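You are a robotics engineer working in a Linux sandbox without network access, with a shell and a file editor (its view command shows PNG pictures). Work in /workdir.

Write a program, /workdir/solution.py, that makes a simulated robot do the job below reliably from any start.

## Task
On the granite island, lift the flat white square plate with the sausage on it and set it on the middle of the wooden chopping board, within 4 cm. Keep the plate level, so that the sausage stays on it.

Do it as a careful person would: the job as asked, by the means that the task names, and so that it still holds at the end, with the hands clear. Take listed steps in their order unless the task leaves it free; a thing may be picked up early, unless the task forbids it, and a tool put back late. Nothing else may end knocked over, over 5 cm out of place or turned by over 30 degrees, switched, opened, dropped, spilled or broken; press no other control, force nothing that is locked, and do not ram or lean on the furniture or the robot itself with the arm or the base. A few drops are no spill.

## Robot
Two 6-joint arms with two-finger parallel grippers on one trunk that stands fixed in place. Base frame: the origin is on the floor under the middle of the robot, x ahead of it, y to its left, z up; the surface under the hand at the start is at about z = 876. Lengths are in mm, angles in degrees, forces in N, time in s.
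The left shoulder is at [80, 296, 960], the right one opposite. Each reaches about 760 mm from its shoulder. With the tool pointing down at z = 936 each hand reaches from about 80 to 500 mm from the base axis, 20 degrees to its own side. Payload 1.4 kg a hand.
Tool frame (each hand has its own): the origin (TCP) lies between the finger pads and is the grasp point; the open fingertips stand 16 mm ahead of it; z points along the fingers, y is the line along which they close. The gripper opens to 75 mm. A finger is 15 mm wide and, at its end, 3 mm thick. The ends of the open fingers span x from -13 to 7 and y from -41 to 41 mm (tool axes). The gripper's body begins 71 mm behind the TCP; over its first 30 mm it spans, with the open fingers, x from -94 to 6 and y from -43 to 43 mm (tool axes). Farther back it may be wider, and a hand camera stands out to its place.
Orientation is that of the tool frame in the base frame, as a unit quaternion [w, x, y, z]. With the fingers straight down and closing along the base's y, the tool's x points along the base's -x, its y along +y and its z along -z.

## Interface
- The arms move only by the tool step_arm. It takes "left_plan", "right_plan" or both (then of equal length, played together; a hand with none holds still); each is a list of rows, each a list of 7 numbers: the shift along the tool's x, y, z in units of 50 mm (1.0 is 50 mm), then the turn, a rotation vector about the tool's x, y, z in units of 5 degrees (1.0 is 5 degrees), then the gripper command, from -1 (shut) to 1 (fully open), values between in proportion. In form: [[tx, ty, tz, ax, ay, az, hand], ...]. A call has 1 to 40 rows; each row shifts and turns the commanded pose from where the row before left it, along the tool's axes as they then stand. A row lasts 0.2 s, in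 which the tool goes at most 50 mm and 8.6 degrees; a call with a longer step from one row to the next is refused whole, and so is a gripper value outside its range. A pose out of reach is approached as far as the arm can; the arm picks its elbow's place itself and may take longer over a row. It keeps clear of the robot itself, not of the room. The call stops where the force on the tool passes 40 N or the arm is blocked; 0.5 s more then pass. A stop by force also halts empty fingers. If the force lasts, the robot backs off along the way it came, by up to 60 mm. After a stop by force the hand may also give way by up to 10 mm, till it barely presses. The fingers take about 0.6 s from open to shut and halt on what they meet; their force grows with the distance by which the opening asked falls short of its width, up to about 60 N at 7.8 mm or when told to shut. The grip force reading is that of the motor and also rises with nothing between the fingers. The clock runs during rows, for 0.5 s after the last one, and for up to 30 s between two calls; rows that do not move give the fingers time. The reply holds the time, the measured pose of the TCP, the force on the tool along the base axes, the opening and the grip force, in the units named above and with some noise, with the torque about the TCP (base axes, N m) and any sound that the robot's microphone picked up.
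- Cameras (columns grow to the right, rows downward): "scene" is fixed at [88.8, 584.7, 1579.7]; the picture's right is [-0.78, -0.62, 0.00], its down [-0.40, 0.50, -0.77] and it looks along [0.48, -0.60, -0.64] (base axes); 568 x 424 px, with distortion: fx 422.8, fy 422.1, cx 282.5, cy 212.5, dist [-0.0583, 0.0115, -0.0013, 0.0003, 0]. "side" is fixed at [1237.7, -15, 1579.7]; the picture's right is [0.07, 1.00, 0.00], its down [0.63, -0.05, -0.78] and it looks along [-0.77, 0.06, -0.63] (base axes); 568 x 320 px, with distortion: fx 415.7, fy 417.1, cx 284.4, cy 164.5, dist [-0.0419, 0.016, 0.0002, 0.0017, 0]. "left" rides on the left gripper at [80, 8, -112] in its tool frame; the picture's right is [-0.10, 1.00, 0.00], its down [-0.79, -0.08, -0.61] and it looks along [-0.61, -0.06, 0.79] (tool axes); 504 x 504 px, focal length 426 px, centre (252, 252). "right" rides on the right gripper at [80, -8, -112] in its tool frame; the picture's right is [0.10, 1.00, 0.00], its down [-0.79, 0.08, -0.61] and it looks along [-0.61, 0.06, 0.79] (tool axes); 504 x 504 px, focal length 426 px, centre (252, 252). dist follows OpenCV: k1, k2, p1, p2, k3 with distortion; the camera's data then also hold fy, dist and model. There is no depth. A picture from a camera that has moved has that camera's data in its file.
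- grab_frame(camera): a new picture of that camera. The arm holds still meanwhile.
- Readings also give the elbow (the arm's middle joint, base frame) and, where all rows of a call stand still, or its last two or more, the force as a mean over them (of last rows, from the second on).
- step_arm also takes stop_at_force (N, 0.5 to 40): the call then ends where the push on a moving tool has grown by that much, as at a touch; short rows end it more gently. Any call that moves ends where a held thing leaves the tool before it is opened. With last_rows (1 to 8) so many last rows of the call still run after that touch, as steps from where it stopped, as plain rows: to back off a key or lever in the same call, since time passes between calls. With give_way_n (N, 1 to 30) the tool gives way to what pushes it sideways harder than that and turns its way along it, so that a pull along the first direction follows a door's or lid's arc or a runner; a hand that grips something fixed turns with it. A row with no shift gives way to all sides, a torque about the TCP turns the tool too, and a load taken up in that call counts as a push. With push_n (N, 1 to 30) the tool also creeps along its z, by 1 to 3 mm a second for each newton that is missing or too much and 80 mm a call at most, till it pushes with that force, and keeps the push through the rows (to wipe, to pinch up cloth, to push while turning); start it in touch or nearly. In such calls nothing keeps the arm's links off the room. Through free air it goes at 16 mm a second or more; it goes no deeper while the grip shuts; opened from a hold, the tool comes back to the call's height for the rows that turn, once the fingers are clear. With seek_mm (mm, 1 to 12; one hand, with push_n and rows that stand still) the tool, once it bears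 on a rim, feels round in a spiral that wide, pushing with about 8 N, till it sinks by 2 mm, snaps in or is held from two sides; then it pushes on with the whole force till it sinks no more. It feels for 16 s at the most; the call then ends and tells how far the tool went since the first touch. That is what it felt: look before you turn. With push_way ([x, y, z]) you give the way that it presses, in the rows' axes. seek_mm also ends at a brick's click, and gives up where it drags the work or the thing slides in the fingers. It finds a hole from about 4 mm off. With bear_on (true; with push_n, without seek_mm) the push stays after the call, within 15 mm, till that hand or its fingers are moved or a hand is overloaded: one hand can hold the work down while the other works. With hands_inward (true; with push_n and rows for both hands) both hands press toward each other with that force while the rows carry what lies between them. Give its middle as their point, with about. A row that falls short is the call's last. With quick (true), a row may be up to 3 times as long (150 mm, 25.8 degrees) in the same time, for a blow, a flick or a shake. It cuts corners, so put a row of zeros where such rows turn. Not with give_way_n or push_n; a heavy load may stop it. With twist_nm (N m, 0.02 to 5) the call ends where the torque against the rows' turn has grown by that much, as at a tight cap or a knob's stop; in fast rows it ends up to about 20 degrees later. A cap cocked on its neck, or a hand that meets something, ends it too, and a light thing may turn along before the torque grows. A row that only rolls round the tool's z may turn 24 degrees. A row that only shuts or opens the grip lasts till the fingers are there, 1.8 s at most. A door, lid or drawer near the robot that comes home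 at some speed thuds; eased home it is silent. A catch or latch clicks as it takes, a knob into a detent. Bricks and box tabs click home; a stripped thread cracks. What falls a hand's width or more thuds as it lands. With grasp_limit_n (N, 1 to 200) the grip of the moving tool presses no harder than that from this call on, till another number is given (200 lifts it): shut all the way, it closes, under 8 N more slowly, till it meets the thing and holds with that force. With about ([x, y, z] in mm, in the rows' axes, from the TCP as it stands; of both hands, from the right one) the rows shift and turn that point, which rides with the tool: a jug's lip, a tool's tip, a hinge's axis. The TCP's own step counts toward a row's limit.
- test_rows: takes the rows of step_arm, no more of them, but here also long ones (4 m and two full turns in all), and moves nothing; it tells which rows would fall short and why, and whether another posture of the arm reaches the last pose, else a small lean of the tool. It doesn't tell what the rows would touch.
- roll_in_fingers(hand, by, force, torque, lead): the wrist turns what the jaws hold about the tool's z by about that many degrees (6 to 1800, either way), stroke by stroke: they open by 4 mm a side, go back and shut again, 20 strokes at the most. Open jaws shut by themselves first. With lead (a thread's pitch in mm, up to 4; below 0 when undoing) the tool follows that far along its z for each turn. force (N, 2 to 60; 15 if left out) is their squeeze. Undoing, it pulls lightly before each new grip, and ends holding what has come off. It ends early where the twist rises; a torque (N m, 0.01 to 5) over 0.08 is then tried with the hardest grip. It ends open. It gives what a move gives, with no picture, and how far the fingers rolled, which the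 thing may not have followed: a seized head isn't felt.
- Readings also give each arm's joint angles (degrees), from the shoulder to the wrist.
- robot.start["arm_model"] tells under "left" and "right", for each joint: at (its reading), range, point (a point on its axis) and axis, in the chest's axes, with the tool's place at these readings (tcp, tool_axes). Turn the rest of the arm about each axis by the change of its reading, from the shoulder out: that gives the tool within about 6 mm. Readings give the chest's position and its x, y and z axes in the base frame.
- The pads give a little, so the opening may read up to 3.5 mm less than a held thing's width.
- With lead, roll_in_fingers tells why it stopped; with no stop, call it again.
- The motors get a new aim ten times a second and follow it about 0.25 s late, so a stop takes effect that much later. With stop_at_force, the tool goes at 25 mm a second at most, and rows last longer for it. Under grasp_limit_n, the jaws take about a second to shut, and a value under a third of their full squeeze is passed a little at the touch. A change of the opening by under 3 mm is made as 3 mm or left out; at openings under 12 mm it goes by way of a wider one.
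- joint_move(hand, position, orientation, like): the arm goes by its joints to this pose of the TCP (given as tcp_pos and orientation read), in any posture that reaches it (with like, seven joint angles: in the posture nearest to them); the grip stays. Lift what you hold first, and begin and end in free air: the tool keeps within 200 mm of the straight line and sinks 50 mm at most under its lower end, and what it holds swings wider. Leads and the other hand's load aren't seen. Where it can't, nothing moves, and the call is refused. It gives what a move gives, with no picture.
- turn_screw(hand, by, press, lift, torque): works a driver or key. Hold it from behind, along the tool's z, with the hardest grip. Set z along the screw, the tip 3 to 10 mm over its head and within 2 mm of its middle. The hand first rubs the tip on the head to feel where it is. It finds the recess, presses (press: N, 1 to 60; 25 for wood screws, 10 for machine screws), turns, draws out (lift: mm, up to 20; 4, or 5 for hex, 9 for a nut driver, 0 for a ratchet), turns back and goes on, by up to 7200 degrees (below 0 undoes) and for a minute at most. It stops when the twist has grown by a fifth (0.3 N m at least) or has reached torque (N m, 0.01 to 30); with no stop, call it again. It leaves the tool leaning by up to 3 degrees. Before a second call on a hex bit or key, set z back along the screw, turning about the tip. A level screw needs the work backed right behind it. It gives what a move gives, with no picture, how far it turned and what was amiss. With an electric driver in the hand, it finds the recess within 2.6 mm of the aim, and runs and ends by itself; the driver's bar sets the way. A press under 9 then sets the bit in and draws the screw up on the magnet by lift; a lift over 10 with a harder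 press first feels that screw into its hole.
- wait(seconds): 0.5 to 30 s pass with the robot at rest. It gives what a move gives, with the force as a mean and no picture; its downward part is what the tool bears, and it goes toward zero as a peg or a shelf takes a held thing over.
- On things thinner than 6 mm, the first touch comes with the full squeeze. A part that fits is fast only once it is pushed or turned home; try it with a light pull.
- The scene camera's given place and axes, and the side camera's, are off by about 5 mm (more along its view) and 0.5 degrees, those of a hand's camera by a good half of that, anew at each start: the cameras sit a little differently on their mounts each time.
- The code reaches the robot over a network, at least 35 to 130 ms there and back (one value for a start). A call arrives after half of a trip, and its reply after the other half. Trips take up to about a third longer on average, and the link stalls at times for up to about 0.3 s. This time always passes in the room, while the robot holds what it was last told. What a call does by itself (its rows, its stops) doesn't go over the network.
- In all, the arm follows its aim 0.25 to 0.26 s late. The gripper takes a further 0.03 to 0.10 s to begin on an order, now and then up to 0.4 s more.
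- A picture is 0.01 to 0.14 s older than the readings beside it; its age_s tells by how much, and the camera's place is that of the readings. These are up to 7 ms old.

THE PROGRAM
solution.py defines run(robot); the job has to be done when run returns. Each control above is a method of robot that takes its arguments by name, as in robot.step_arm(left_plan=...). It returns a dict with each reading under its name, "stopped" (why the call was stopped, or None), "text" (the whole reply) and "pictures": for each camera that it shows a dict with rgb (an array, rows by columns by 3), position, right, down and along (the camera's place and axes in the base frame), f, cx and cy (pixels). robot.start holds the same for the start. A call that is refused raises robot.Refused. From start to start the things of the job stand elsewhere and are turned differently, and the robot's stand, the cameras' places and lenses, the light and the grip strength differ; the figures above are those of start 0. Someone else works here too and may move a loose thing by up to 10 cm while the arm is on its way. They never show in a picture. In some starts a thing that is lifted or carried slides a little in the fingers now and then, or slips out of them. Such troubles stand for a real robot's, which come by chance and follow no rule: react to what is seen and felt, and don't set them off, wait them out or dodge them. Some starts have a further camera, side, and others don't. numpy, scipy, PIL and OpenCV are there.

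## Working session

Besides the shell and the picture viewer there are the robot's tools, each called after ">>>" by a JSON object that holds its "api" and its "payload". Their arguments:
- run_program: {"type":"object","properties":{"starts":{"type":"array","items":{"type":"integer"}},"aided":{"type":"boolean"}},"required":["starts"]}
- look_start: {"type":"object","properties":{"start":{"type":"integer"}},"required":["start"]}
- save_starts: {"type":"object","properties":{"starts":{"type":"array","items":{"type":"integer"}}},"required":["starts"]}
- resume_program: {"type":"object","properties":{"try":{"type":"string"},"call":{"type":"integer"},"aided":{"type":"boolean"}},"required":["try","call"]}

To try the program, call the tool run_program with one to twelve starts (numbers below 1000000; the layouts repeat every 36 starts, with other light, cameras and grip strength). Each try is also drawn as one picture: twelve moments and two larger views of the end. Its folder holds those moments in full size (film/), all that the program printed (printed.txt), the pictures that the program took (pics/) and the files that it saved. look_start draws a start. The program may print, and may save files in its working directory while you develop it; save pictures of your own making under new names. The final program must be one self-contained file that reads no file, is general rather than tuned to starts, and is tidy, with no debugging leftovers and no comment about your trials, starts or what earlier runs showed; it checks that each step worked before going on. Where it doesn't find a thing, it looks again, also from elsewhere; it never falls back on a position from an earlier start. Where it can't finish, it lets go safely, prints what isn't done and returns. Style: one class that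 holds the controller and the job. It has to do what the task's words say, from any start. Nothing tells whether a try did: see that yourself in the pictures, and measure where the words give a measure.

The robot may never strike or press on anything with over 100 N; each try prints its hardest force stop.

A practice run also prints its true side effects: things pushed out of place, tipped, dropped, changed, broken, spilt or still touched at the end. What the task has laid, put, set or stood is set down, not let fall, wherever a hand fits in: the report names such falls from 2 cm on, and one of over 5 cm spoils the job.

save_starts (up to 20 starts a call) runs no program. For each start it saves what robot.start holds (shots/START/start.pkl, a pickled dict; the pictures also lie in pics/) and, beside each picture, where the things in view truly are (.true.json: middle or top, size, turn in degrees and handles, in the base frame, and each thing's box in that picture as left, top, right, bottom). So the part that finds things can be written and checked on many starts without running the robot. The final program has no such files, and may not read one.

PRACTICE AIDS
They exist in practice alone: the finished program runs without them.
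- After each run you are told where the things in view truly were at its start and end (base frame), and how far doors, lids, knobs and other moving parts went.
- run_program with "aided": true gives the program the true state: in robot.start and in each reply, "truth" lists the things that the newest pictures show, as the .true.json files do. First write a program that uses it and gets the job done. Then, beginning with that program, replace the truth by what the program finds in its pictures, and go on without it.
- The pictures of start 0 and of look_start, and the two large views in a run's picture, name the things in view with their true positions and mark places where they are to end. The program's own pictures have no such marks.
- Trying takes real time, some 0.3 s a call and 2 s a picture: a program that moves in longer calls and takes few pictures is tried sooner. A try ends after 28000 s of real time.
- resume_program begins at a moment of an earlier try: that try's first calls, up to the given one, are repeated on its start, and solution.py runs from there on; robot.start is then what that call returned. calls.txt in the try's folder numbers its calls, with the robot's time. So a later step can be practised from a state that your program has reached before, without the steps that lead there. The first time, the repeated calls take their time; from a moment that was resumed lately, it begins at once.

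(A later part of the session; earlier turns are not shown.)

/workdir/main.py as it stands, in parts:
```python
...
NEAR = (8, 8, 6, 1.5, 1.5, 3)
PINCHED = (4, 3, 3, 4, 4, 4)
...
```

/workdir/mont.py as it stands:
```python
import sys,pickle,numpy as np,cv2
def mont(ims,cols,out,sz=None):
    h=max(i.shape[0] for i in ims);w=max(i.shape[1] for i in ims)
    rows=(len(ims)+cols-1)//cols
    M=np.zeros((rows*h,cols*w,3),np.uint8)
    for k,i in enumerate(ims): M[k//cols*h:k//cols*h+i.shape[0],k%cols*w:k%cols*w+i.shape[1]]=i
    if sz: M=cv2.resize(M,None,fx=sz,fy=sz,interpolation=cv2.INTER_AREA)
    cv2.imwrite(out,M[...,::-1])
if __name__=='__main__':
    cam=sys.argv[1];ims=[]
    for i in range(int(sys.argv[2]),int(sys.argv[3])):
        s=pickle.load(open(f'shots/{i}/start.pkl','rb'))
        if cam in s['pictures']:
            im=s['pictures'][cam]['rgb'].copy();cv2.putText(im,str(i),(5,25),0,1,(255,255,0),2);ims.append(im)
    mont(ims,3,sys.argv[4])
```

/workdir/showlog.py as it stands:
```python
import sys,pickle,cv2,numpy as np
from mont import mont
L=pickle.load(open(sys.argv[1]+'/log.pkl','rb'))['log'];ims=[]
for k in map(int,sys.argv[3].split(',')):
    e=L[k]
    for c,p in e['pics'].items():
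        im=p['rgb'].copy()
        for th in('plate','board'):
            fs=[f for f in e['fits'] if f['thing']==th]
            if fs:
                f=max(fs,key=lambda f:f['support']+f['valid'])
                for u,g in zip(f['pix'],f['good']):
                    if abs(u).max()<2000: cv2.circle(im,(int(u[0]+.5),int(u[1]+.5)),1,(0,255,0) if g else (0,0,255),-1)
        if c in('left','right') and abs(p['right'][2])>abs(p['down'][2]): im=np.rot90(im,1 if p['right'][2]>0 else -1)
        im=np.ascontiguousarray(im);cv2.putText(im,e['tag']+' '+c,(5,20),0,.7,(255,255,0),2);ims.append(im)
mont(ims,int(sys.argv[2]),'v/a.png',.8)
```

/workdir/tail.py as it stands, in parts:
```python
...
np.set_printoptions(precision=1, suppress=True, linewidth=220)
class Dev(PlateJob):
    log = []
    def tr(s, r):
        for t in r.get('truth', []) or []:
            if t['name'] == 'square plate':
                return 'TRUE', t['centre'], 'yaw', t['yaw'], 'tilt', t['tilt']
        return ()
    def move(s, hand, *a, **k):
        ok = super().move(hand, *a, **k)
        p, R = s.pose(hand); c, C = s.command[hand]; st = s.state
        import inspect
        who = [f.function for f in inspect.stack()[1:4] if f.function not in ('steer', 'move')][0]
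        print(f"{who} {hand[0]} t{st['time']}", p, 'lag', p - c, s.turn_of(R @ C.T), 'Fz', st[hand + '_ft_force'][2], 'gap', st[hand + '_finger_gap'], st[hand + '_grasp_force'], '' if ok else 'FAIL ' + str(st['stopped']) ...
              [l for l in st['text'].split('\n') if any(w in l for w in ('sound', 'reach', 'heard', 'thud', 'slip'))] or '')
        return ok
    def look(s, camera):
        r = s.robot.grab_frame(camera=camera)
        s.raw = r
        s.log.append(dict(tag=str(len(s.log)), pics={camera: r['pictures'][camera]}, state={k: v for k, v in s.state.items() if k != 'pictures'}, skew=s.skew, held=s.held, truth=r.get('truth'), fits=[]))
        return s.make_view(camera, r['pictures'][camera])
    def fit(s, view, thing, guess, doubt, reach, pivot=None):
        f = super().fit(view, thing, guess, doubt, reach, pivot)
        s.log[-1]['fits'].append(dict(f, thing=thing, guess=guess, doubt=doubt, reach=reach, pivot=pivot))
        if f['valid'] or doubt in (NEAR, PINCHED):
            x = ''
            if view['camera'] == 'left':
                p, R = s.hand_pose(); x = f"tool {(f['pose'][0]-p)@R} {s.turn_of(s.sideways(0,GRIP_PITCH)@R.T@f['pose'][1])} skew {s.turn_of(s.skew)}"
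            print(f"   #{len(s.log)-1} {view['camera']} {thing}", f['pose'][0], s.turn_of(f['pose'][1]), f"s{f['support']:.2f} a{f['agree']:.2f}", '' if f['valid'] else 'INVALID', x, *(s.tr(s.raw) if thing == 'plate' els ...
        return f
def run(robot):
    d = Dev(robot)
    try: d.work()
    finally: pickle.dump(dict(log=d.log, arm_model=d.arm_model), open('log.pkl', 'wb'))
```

>>> {"api": "run_program", "payload": {"starts": [2], "aided": true}}

```text
start 2: the program ran to its end; ended at 46 s after 47 calls; force stops 0; side effects: none; picture: runs/007_start2/film.png
truly, at the start (base frame, mm): square plate middle [528.0, -37.0, 925.0], turned 90.0 degrees; board top [608.0, 313.0, 936.0], turned 9.0 degrees; onion middle [453.0, -224.0, 947.0], turned 109.0 degrees; onion middle [517.0, -280.0, 952.0], turned 89.0 degrees; spice dish middle [217.0, 510.0, 930.0], turned 90.0 degrees; square bowl middle [525.0, -431.0, 945.0], turned 84.0 degrees; bay leaf middle [242.0, 537.0, 935.0], turned 48.0 degrees; smoked sausage middle [526.0, -38.0, 934.0]; tomato middle [607.0, -198.0, 948.0]; bay leaf middle [206.0, 545.0, 936.0], turned 108.0 degrees; wooden board middle [608.0, 313.0, 925.0], turned 9.0 degrees; tomato middle [675.0, -310.0, 947.0]; utensil crock middle [340.0, 620.0, 994.0], turned 90.0 degrees; vegetable cupboard drawer middle [595.0, -17.0, 758.0], slid to 0.0 (shut 0.0, open 370.0); ladle middle [540.0, -655.0, 958.0], turned -178.0 degrees
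truly, at the end (base frame, mm): square plate middle [599.0, 319.0, 947.0], turned 100.0 degrees; board top [608.0, 313.0, 936.0], turned 9.0 degrees; smoked sausage middle [602.0, 318.0, 955.0]; wooden board middle [608.0, 313.0, 925.0], turned 9.0 degrees; onion middle [453.0, -224.0, 947.0], turned 109.0 degrees; square bowl middle [525.0, -431.0, 945.0], turned 84.0 degrees; onion middle [517.0, -280.0, 952.0], turned 89.0 degrees; spice dish middle [217.0, 510.0, 930.0], turned 90.0 degrees; bay leaf middle [242.0, 537.0, 935.0], turned 48.0 degrees; ladle middle [540.0, -655.0, 958.0], turned -178.0 degrees; utensil crock middle [340.0, 620.0, 994.0], turned 90.0 degrees; bay leaf middle [206.0, 545.0, 936.0], turned 108.0 degrees; olive oil bottle middle [270.0, -800.0, 1058.0], turned 100.0 degrees; tomato middle [607.0, -198.0, 948.0]; tomato middle [675.0, -310.0, 947.0]; lid middle [270.0, -800.0, 1195.0], turned 100.0 degrees
truly, parts that move: vegetable cupboard drawer slides from 0 (shut) to 370 (open) mm: 0 at the start, 0 to 0 on the way, 0 at the end
 0.1  9.8] s0.94 a1.00  
   #12 scene board [562.9 250.5 936.3] [  0.    0.  -79.9] s0.42 a0.56  
carry l t30.0 [457.8 101.6 972.8] lag [ -7.8   0.1 -39. ] [ 3.8  7.4 -1.8] Fz -5.4 gap 2.7 53.5  
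   #13 left plate [550.5 111.9 978. ] [-0.   1.1  5.2] s0.26 a0.79  tool [ 1.3 46.2 81.1] [ 0.1  1.6 -0.4] skew [1.7 1.5 0. ] TRUE [559.0, 114.0, 958.0] yaw 94.0 tilt 2
   #14 scene plate [559.4 113.9 967.1] [-0.8  1.7  4.3] s0.91 a1.00   TRUE [559.0, 114.0, 958.0] yaw 94.0 tilt 2
   #14 scene board [603.9 317.1 933. ] [-0.3  0.1  9.8] s0.78 a1.00  
carry l t32.4 [472.  176.1 969.3] lag [-10.   -0.2 -42.5] [ 2.9  8.5 -1.8] Fz -5.8 gap 2.7 53.4  
   #15 left plate [564.4 189.5 974.7] [-0.3  1.   7. ] s0.26 a0.77  tool [ 0.6 46.3 81.3] [ 0.3  1.7 -0.8] skew [1.7 1.5 0. ] TRUE [572.0, 193.0, 955.0] yaw 96.0 tilt 2
   #16 scene plate [571.6 193.3 963.4] [-1.6  1.8  6.8] s0.90 a1.00   TRUE [572.0, 193.0, 955.0] yaw 96.0 tilt 2
   #16 scene board [603.8 317.1 932.8] [-0.2  0.1  9.8] s0.69 a1.00  
carry l t34.7 [488.7 249.3 967.2] lag [-12.2  -1.1 -48. ] [ 1.8  9.8 -1.5] Fz -5.5 gap 2.7 53.3  
   #17 left plate [580.6 267.8 971.8] [-1.2  1.4 10.1] s0.27 a0.81  tool [ 1.2 46.1 81.8] [-0.2  2.  -0.5] skew [1.7 1.5 0. ] TRUE [587.0, 270.0, 952.0] yaw 99.0 tilt 3
   #18 scene plate [586.1 270.  960.6] [-2.5  2.   9.4] s0.89 a1.00   TRUE [587.0, 270.0, 952.0] yaw 99.0 tilt 3
   #18 scene board [604.  316.9 933.2] [-0.2  0.1  9.8] s0.65 a1.00  
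carry l t36.7 [501.4 296.7 969.7] lag [-14.5  -1.1 -50.9] [ 0.8 10.4 -1. ] Fz -2.7 gap 2.7 52.8  
   #19 left plate [592.7 317.2 975.5] [-0.8  0.6 11.4] s0.26 a0.79  tool [ 1.  46.  81.7] [-0.2  1.9 -0.6] skew [1.7 1.5 0. ] TRUE [599.0, 319.0, 956.0] yaw 100.0 tilt 3
   #20 scene plate [597.5 319.9 964.6] [-2.4  1.2 10.8] s0.88 a1.00   TRUE [599.0, 319.0, 956.0] yaw 100.0 tilt 3
   #20 scene board [603.4 318.7 932.1] [-0.1  0.1  9.4] s0.68 a0.99  
set_down l t40.7 [500.5 296.8 956.7] lag [-1.   0.   3.9] [ 1.1  0.3 -0.4] Fz 2.1 gap 2.7 52.5  
let_go l t42.7 [505.4 297.1 966.7] lag [ 2.1 -0.3  3.6] [ 0.4 -1.3 -0. ] Fz -1.8 gap 31.5 0.0  
withdraw l t44.6 [457.6 287.6 967.4] lag [ 3.4 -0.2  0.3] [-0.  -0.2 -0.4] Fz -2.0 gap 31.5 0.1  
withdraw l t46.0 [ 433.7  284.8 1046.8] lag [-0.9  0.9 -6.3] [ 0.3  0.7 -0.3] Fz -3.2 gap 31.5 0.1  
   #21 scene plate [599.  318.9 957.3] [ 0.1  0.  10.5] s1.00 a1.00   TRUE [599.0, 319.0, 947.0] yaw 100.0 tilt 0
   #21 scene board [603.4 318.2 932.6] [-0.2  0.1  9.5] s0.83 a1.00  
off by [-6.6  2.1 22. ]
```

```bash
cd /workdir; sed -n 5,42p runs/007_start2/printed.txt | cut -c1-220 | grep -v board;  python3 showlog.py runs/007_start2 4 1,2,3,4,5,9,20,21
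```

```text
   #0 scene plate [530.4 -37.8 933.6] [0.  0.1 0.9] s1.00 a1.00   TRUE [528.0, -37.0, 925.0] yaw 90.0 tilt 0
   #0 scene plate [530.4 -37.8 933.5] [0.  0.1 0.9] s1.00 a1.00   TRUE [528.0, -37.0, 925.0] yaw 90.0 tilt 0
pick l t9.3 [ 366.9   16.3 1065. ] lag [0.  1.9 4. ] [-0.7  0.1  0.4] Fz -2.3 gap 75.0 0.0  
   #1 left plate [526.  -46.4 947.8] [-1.3 -1.6 -0.3] s0.77 a0.90  tool [-91.2  -4.  186.1] [  0.4 -12.5 -11.6] skew [0. 0. 0.] TRUE [528.0, -37.0, 925.0] yaw 90.0 tilt 0
   #1 left plate [526.1 -46.3 947.8] [-1.3 -1.6 -0.3] s0.77 a0.90  tool [-91.2  -4.  186.2] [  0.4 -12.5 -11.6] skew [0. 0. 0.] TRUE [528.0, -37.0, 925.0] yaw 90.0 tilt 0
pick l t11.0 [382.6 -44.5 974.8] lag [1.  0.3 6.5] [-1.1  0.2  0.2] Fz 2.2 gap 32.1 0.0  
   #2 left plate [520.3 -45.3 940.2] [-0.5  0.1  0.3] s0.43 a1.00  tool [  0.2  31.7 138.4] [-0.1  0.1  0.7] skew [1.3 1.6 0. ] TRUE [528.0, -37.0, 925.0] yaw 90.0 tilt 0
pick l t12.3 [386.4 -47.2 946.7] lag [-1.8 -1.1  5.6] [-0.7 -0.  -0.2] Fz 1.9 gap 32.1 0.1  
pick l t13.1 [387.2 -46.6 946.6] lag [-3.8 -1.9  4.7] [-0.3 -0.3 -0.6] Fz 0.9 gap 32.1 0.0  
pick l t13.9 [391.7 -43.3 947.2] lag [-1.2  0.5  4.3] [-0.4 -0.4  0. ] Fz 1.1 gap 32.1 0.0  
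   #3 left plate [522.5 -43.9 941.2] [-0.  -0.   0.5] s0.46 a1.00  tool [ -2.9  53.9 119.3] [ 0.   0.  -0.5] skew [1.8 1.5 0. ] TRUE [528.0, -37.0, 925.0] yaw 90.0 tilt 0
pick l t15.7 [426.5 -45.2 946.7] lag [-4.1 -0.   6.3] [-0.7 -0.3 -0.1] Fz 2.7 gap 32.1 0.1  
pick l t16.6 [429.  -46.2 946.1] lag [-4.4 -1.5  7.6] [-0.5 -0.5 -0.2] Fz 2.5 gap 32.1 0.1  
   #4 left plate [521.9 -42.8 940.8] [0.1 0.  1.2] s0.31 a1.00  tool [ 2.9 37.  85.4] [0.  0.3 0.9] skew [1.8 1.5 0. ] TRUE [528.0, -37.0, 925.0] yaw 90.0 tilt 0
pick l t19.0 [430.9 -46.7 936.6] lag [-1.3 -1.8  7.5] [-0.7 -0.3 -0.2] Fz 1.8 gap 2.7 52.9  
   #5 left plate [524.4 -43.1 942.6] [0.4 0.5 0.9] s0.29 a0.87  tool [ 2.9 47.8 80.5] [0.5 0.5 0.5] skew [1.7 1.5 0. ] TRUE [532.0, -37.0, 926.0] yaw 91.0 tilt 1
lift l t20.6 [431.1 -46.3 938.7] lag [ -1.2  -1.4 -11.5] [-0.2  0.4 -0.3] Fz -4.4 gap 2.7 52.9  
   #6 left plate [524.5 -43.2 944.3] [0.5 0.7 0.6] s0.29 a0.88  tool [ 2.6 47.5 80.6] [0.5 0.7 0.3] skew [1.7 1.5 0. ] TRUE [532.0, -37.0, 926.0] yaw 90.0 tilt 1
lift l t22.1 [429.2 -45.  946.5] lag [ -3.    0.3 -24.5] [ 1.6  2.8 -0.7] Fz -5.6 gap 2.7 53.0  
   #7 left plate [522.8 -42.3 948.8] [1.7 2.8 0.5] s0.29 a0.87  tool [ 2.6 47.1 80.9] [0.5 1.  0.3] skew [1.7 1.5 0. ] TRUE [530.0, -36.0, 930.0] yaw 90.0 tilt 4
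lift l t23.7 [428.4 -45.7 948.7] lag [ -5.7   1.4 -39.8] [ 3.5  5.6 -2.1] Fz -6.4 gap 2.7 52.9  
   #8 left plate [522.  -44.2 950.4] [ 1.9  3.1 -0.3] s0.28 a0.87  tool [ 2.8 46.6 81.2] [0.6 1.3 0.5] skew [1.7 1.5 0. ] TRUE [530.0, -38.0, 930.0] yaw 89.0 tilt 4
lift l t25.3 [432.3 -46.7 968.6] lag [ -4.4   1.4 -36.8] [ 3.8  5.1 -2. ] Fz -10.0 gap 4.8 34.0  
   #9 left plate [526.3 -44.5 977.6] [-0.1 -0.8  0.1] s0.23 a0.68  tool [ 1.3 48.2 81.2] [ 0.1  1.  -0.5] skew [1.7 1.5 0. ] TRUE [537.0, -38.0, 958.0] yaw 89.0 tilt 1
   #10 scene plate [538.7 -39.5 965.5] [-0.3 -0.3 -0.3] s0.92 a1.00   TRUE [537.0, -39.0, 957.0] yaw 89.0 tilt 1
carry l t27.6 [442.7  27.  969.9] lag [ -7.5   0.1 -39. ] [ 4.1  6.3 -2.5] Fz -4.6 gap 2.7 53.0  
   #11 left plate [536.3  32.9 974.5] [0.5 1.5 2.4] s0.27 a0.81  tool [ 1.8 46.6 81.5] [ 0.2  1.5 -0.2] skew [1.7 1.5 0. ] TRUE [545.0, 36.0, 954.0] yaw 91.0 tilt 2
   #12 scene plate [546.5  35.5 962.8] [0.  1.9 1.4] s0.91 a1.00   TRUE [544.0, 36.0, 954.0] yaw 91.0 tilt 2
carry l t30.0 [457.8 101.6 972.8] lag [ -7.8   0.1 -39. ] [ 3.8  7.4 -1.8] Fz -5.4 gap 2.7 53.5  
   #13 left plate [550.5 111.9 978. ] [-0.   1.1  5.2] s0.26 a0.79  tool [ 1.3 46.2 81.1] [ 0.1  1.6 -0.4] skew [1.7 1.5 0. ] TRUE [559.0, 114.0, 958.0] yaw 94.0 tilt 2
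   #14 scene plate [559.4 113.9 967.1] [-0.8  1.7  4.3] s0.91 a1.00   TRUE [559.0, 114.0, 958.0] yaw 94.0 tilt 2
carry l t32.4 [472.  176.1 969.3] lag [-10.   -0.2 -42.5] [ 2.9  8.5 -1.8] Fz -5.8 gap 2.7 53.4  
   #15 left plate [564.4 189.5 974.7] [-0.3  1.   7. ] s0.26 a0.77  tool [ 0.6 46.3 81.3] [ 0.3  1.7 -0.8] skew [1.7 1.5 0. ] TRUE [572.0, 193.0, 955.0] yaw 96.0 tilt 2
```

View /workdir/v/a.png

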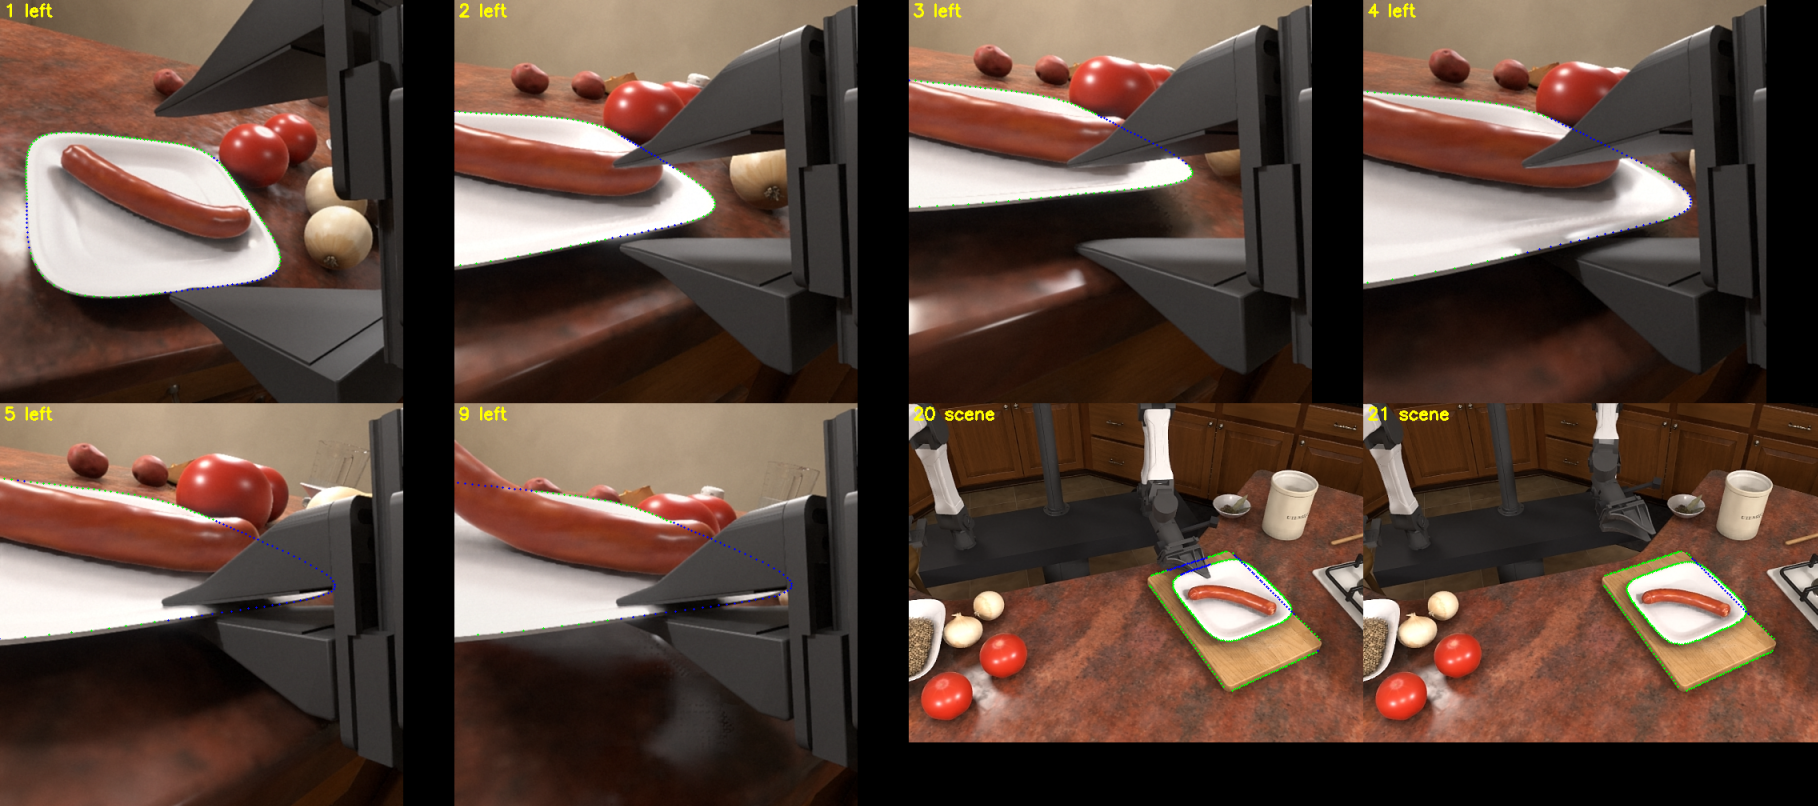

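```bash
cd /workdir; python3 - <<'E'
s=open('tail.py').read()
s=s.replace("class Dev(PlateJob):","LOG = []\ndef say(*a): LOG.append(' '.join(str(x) for x in a))\nclass Dev(PlateJob):")
s=s.replace("print(","say(")
s=s.replace("    finally: pickle","    finally:\n        open('dev.txt','w').write('\\n'.join(LOG)+'\\n')\n        pickle")
s=s.replace("""        if f['valid'] or doubt in (NEAR, PINCHED):
""","""        key = (len(s.log), thing, tuple((f['pose'][0] / 8).round()))
        if (f['valid'] and f['support'] > .45 or doubt in (NEAR, PINCHED) or view['camera'] == 'left' and f['valid']) and key not in s.keys:
            s.keys.add(key)
""").replace("    log = []\n","    log = []\n    keys = set()\n")
open('tail.py','w').write(s)
E
cat main.py tail.py > solution.py; python3 -c "import solution"
```

```text
(no output)
```

>>> {"api": "run_program", "payload": {"starts": [0,4,3,13,21,29], "aided": true}}

```text
start 0: the program ran to its end; ended at 30 s after 30 calls; force stops 0; side effects: none; picture: runs/008_start0/film.png
truly, at the start (base frame, mm): square plate middle [628.0, -137.0, 925.0], turned 90.0 degrees; board top [644.0, 209.0, 936.0], turned 80.0 degrees; onion middle [553.0, -324.0, 947.0], turned 109.0 degrees; spice dish middle [317.0, 410.0, 930.0], turned 90.0 degrees; bay leaf middle [342.0, 437.0, 935.0], turned 48.0 degrees; bay leaf middle [306.0, 445.0, 936.0], turned 108.0 degrees; onion middle [617.0, -380.0, 952.0], turned 89.0 degrees; smoked sausage middle [626.0, -138.0, 934.0]; tomato middle [707.0, -298.0, 948.0]; utensil crock middle [440.0, 520.0, 994.0], turned 90.0 degrees; square bowl middle [625.0, -531.0, 945.0], turned 84.0 degrees; wooden board middle [644.0, 209.0, 925.0], turned 80.0 degrees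; vegetable cupboard drawer middle [695.0, -117.0, 758.0], slid to 0.0 (shut 0.0, open 370.0); tomato middle [775.0, -410.0, 947.0]
truly, at the end (base frame, mm): square plate middle [628.0, -137.0, 925.0], turned 90.0 degrees; board top [644.0, 209.0, 936.0], turned 80.0 degrees; onion middle [553.0, -324.0, 947.0], turned 109.0 degrees; smoked sausage middle [626.0, -138.0, 934.0]; wooden board middle [644.0, 209.0, 925.0], turned 80.0 degrees; onion middle [617.0, -380.0, 952.0], turned 89.0 degrees; spice dish middle [317.0, 410.0, 930.0], turned 90.0 degrees; square bowl middle [625.0, -531.0, 945.0], turned 84.0 degrees; bay leaf middle [342.0, 437.0, 935.0], turned 48.0 degrees; bay leaf middle [306.0, 445.0, 936.0], turned 108.0 degrees
truly, parts that move: vegetable cupboard drawer slides from 0 (shut) to 370 (open) mm: 0 at the start, 0 to 0 on the way, 0 at the end

start 4: the program ran to its end; ended at 71 s after 78 calls; force stops 0; side effects: none; picture: runs/008_start4/film.png
truly, at the start (base frame, mm): square plate middle [628.0, -137.0, 925.0], turned 90.0 degrees; board top [836.0, 243.0, 936.0], turned 82.0 degrees; spice dish middle [317.0, 410.0, 930.0], turned 90.0 degrees; onion middle [553.0, -324.0, 947.0], turned 109.0 degrees; bay leaf middle [342.0, 437.0, 935.0], turned 48.0 degrees; bay leaf middle [306.0, 445.0, 936.0], turned 108.0 degrees; onion middle [617.0, -380.0, 952.0], turned 89.0 degrees; smoked sausage middle [626.0, -138.0, 934.0]; tomato middle [707.0, -298.0, 948.0]; utensil crock middle [440.0, 520.0, 994.0], turned 90.0 degrees; square bowl middle [625.0, -531.0, 945.0], turned 84.0 degrees; vegetable cupboard drawer middle [695.0, -117.0, 758.0], slid to 0.0 (shut 0.0, open 370.0); tomato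 middle [775.0, -410.0, 947.0]
truly, at the end (base frame, mm): square plate middle [836.0, 261.0, 947.0], turned 93.0 degrees; board top [836.0, 243.0, 936.0], turned 82.0 degrees; smoked sausage middle [834.0, 260.0, 956.0]; wooden board middle [836.0, 243.0, 925.0], turned 82.0 degrees; onion middle [553.0, -324.0, 947.0], turned 109.0 degrees; utensil crock middle [440.0, 520.0, 994.0], turned 90.0 degrees; onion middle [617.0, -380.0, 952.0], turned 89.0 degrees; spice dish middle [317.0, 410.0, 930.0], turned 90.0 degrees; square bowl middle [625.0, -531.0, 945.0], turned 84.0 degrees; bay leaf middle [306.0, 445.0, 936.0], turned 108.0 degrees
truly, parts that move: vegetable cupboard drawer slides from 0 (shut) to 370 (open) mm: 0 at the start, 0 to 0 on the way, 0 at the end
off by [-1.8 13.2 22. ]

start 3: the program ran to its end; ended at 51 s after 53 calls; force stops 0; side effects: none; picture: runs/008_start3/film.png
truly, at the start (base frame, mm): square plate middle [528.0, -87.0, 925.0], turned 90.0 degrees; board top [687.0, 278.0, 936.0], turned 36.0 degrees; bay leaf middle [242.0, 487.0, 935.0], turned 48.0 degrees; bay leaf middle [206.0, 495.0, 936.0], turned 108.0 degrees; spice dish middle [217.0, 460.0, 930.0], turned 90.0 degrees; utensil crock middle [340.0, 570.0, 994.0], turned 90.0 degrees; onion middle [453.0, -274.0, 947.0], turned 109.0 degrees; onion middle [517.0, -330.0, 952.0], turned 89.0 degrees; square bowl middle [525.0, -481.0, 945.0], turned 84.0 degrees; smoked sausage middle [526.0, -88.0, 934.0]; tomato middle [607.0, -248.0, 948.0]; tomato middle [675.0, -360.0, 947.0]; vegetable cupboard drawer middle [595.0, -67.0, 758.0], slid to 0.0 (shut 0.0, open 370.0); wooden spoon middle [440.0, 810.0, 922.0],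 turned 94.0 degrees; ladle middle [540.0, -705.0, 958.0], turned -178.0 degrees
truly, at the end (base frame, mm): square plate middle [690.0, 277.0, 947.0], turned 98.0 degrees; board top [687.0, 278.0, 936.0], turned 36.0 degrees; smoked sausage middle [688.0, 276.0, 956.0]; wooden board middle [687.0, 278.0, 925.0], turned 36.0 degrees; onion middle [453.0, -274.0, 947.0], turned 109.0 degrees; onion middle [517.0, -330.0, 952.0], turned 89.0 degrees; square bowl middle [525.0, -481.0, 945.0], turned 84.0 degrees; utensil crock middle [340.0, 570.0, 994.0], turned 90.0 degrees; bay leaf middle [242.0, 487.0, 935.0], turned 48.0 degrees; ladle middle [540.0, -705.0, 958.0], turned -178.0 degrees; spice dish middle [217.0, 460.0, 930.0], turned 90.0 degrees; tomato middle [607.0, -248.0, 948.0]; bay leaf middle [206.0, 495.0, 936.0], turned 108.0 degrees; tomato middle [675.0, -360.0, 947.0]; vegetable cupboard drawer middle [595.0, -67.0, 758.0], slid to 0.0 (shut 0.0, open 370.0); olive oil bottle middle [270.0, -850.0, 1058.0], turned 100.0 degrees
truly, parts that move: vegetable cupboard drawer slides from 0 (shut) to 370 (open) mm: 0 at the start, 0 to 0 on the way, 0 at the end
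off by [ 5.5 -1.3 22. ]

start 13: the program ran to its end; ended at 53 s after 63 calls; force stops 0; side effects: none; picture: runs/008_start13/film.png
truly, at the start (base frame, mm): square plate middle [528.0, -37.0, 925.0], turned 90.0 degrees; board top [666.0, 285.0, 936.0], turned -6.0 degrees; onion middle [453.0, -224.0, 947.0], turned 109.0 degrees; onion middle [517.0, -280.0, 952.0], turned 89.0 degrees; spice dish middle [217.0, 510.0, 930.0], turned 90.0 degrees; square bowl middle [525.0, -431.0, 945.0], turned 84.0 degrees; bay leaf middle [242.0, 537.0, 935.0], turned 48.0 degrees; smoked sausage middle [526.0, -38.0, 934.0]; bay leaf middle [206.0, 545.0, 936.0], turned 108.0 degrees; tomato middle [607.0, -198.0, 948.0]; wooden board middle [666.0, 285.0, 925.0], turned -6.0 degrees; utensil crock middle [340.0, 620.0, 994.0], turned 90.0 degrees; tomato middle [675.0, -310.0, 947.0]; vegetable cupboard drawer middle [595.0, -17.0, 758.0], slid to 0.0 (shut 0.0, open 370.0); ladle middle [540.0, -655.0, 958.0], turned -178.0 degrees
truly, at the end (base frame, mm): square plate middle [656.0, 296.0, 947.0], turned 97.0 degrees; board top [666.0, 285.0, 936.0], turned -6.0 degrees; smoked sausage middle [654.0, 294.0, 956.0]; wooden board middle [666.0, 285.0, 925.0], turned -6.0 degrees; onion middle [453.0, -224.0, 947.0], turned 109.0 degrees; square bowl middle [525.0, -431.0, 945.0], turned 84.0 degrees; onion middle [517.0, -280.0, 952.0], turned 89.0 degrees; ladle middle [540.0, -655.0, 958.0], turned -178.0 degrees; bay leaf middle [242.0, 537.0, 935.0], turned 48.0 degrees; spice dish middle [217.0, 510.0, 930.0], turned 90.0 degrees; utensil crock middle [340.0, 620.0, 994.0], turned 90.0 degrees; bay leaf middle [206.0, 545.0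, 936.0], turned 108.0 degrees; olive oil bottle middle [270.0, -800.0, 1058.0], turned 100.0 degrees; tomato middle [607.0, -198.0, 948.0]; vegetable cupboard drawer middle [595.0, -17.0, 758.0], slid to 0.0 (shut 0.0, open 370.0); tomato middle [675.0, -310.0, 947.0]
truly, parts that move: vegetable cupboard drawer slides from 0 (shut) to 370 (open) mm: 0 at the start, 0 to 0 on the way, 0 at the end
off by [-8.6  7.5 22. ]

start 21: the program ran to its end; ended at 50 s after 52 calls; force stops 0; side effects: none; picture: runs/008_start21/film.png
truly, at the start (base frame, mm): square plate middle [528.0, 13.0, 925.0], turned 90.0 degrees; board top [668.0, 408.0, 936.0], turned 92.0 degrees; onion middle [453.0, -174.0, 947.0], turned 109.0 degrees; onion middle [517.0, -230.0, 952.0], turned 89.0 degrees; square bowl middle [525.0, -381.0, 945.0], turned 84.0 degrees; spice dish middle [217.0, 560.0, 930.0], turned 90.0 degrees; bay leaf middle [242.0, 587.0, 935.0], turned 48.0 degrees; bay leaf middle [206.0, 595.0, 936.0], turned 108.0 degrees; tomato middle [607.0, -148.0, 948.0]; smoked sausage middle [526.0, 12.0, 934.0]; tomato middle [675.0, -260.0, 947.0]; wooden board middle [668.0, 408.0, 925.0], turned 92.0 degrees; utensil crock middle [340.0, 670.0, 994.0], turned 90.0 degrees; ladle middle [540.0, -605.0, 958.0], turned -178.0 degrees; vegetable cupboard drawer middle [595.0, 33.0, 758.0], slid to 0.0 (shut 0.0, open 370.0)
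truly, at the end (base frame, mm): square plate middle [679.0, 398.0, 947.0], turned 105.0 degrees; board top [668.0, 408.0, 936.0], turned 92.0 degrees; smoked sausage middle [678.0, 397.0, 956.0]; wooden board middle [668.0, 408.0, 925.0], turned 92.0 degrees; square bowl middle [525.0, -381.0, 945.0], turned 84.0 degrees; ladle middle [540.0, -605.0, 958.0], turned -178.0 degrees; onion middle [453.0, -174.0, 947.0], turned 109.0 degrees; onion middle [517.0, -230.0, 952.0], turned 89.0 degrees; olive oil bottle middle [270.0, -750.0, 1058.0], turned 100.0 degrees; utensil crock middle [340.0, 670.0, 994.0], turned 90.0 degrees; bay leaf middle [242.0, 587.0, 935.0], turned 48.0 degrees; spice dish middle [217.0, 560.0, 930.0], turned 90.0 degrees; lid middle [270.0, -750.0, 1195.0], turned 100.0 degrees; bay leaf middle [206.0, 595.0, 936.0], turned 108.0 degrees; vegetable cupboard drawer middle [595.0, 33.0, 758.0], slid to 0.0 (shut 0.0, open 370.0); tomato middle [607.0, -148.0, 948.0]
truly, parts that move: vegetable cupboard drawer slides from 0 (shut) to 370 (open) mm: 0 at the start, 0 to 0 on the way, 0 at the end
off by [ 3.5 -4.2 22. ]

start 29: the program ran to its end; ended at 47 s after 48 calls; force stops 0; side effects: none; picture: runs/008_start29/film.png
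truly, at the start (base frame, mm): square plate middle [528.0, 13.0, 925.0], turned 90.0 degrees; board top [550.0, 360.0, 936.0], turned -130.0 degrees; spice dish middle [217.0, 560.0, 930.0], turned 90.0 degrees; bay leaf middle [242.0, 587.0, 935.0], turned 48.0 degrees; bay leaf middle [206.0, 595.0, 936.0], turned 108.0 degrees; onion middle [453.0, -174.0, 947.0], turned 109.0 degrees; onion middle [517.0, -230.0, 952.0], turned 89.0 degrees; utensil crock middle [340.0, 670.0, 994.0], turned 90.0 degrees; square bowl middle [525.0, -381.0, 945.0], turned 84.0 degrees; tomato middle [607.0, -148.0, 948.0]; wooden board middle [550.0, 360.0, 925.0], turned -130.0 degrees; smoked sausage middle [526.0, 12.0, 934.0]; tomato middle [675.0, -260.0, 947.0]; ladle middle [540.0, -605.0, 958.0], turned -178.0 degrees; vegetable cupboard drawer middle [595.0, 33.0, 758.0], slid to 0.0 (shut 0.0, open 370.0)
truly, at the end (base frame, mm): square plate middle [543.0, 363.0, 947.0], turned 108.0 degrees; board top [550.0, 360.0, 936.0], turned -130.0 degrees; smoked sausage middle [541.0, 361.0, 956.0]; wooden board middle [550.0, 360.0, 925.0], turned -130.0 degrees; square bowl middle [525.0, -381.0, 945.0], turned 84.0 degrees; ladle middle [540.0, -605.0, 958.0], turned -178.0 degrees; onion middle [453.0, -174.0, 947.0], turned 109.0 degrees; spice dish middle [217.0, 560.0, 930.0], turned 90.0 degrees; bay leaf middle [242.0, 587.0, 935.0], turned 48.0 degrees; onion middle [517.0, -230.0, 952.0], turned 89.0 degrees; bay leaf middle [206.0, 595.0, 936.0], turned 108.0 degrees; olive oil bottle middle [270.0, -750.0, 1058.0], turned 100.0 degrees; utensil crock middle [340.0, 670.0, 994.0], turned 90.0 degrees; tomato middle [607.0, -148.0, 948.0]
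truly, parts that move: vegetable cupboard drawer slides from 0 (shut) to 370 (open) mm: 0 at the start, 0 to 0 on the way, 0 at the end
off by [-4.2  2.1 22. ]
```

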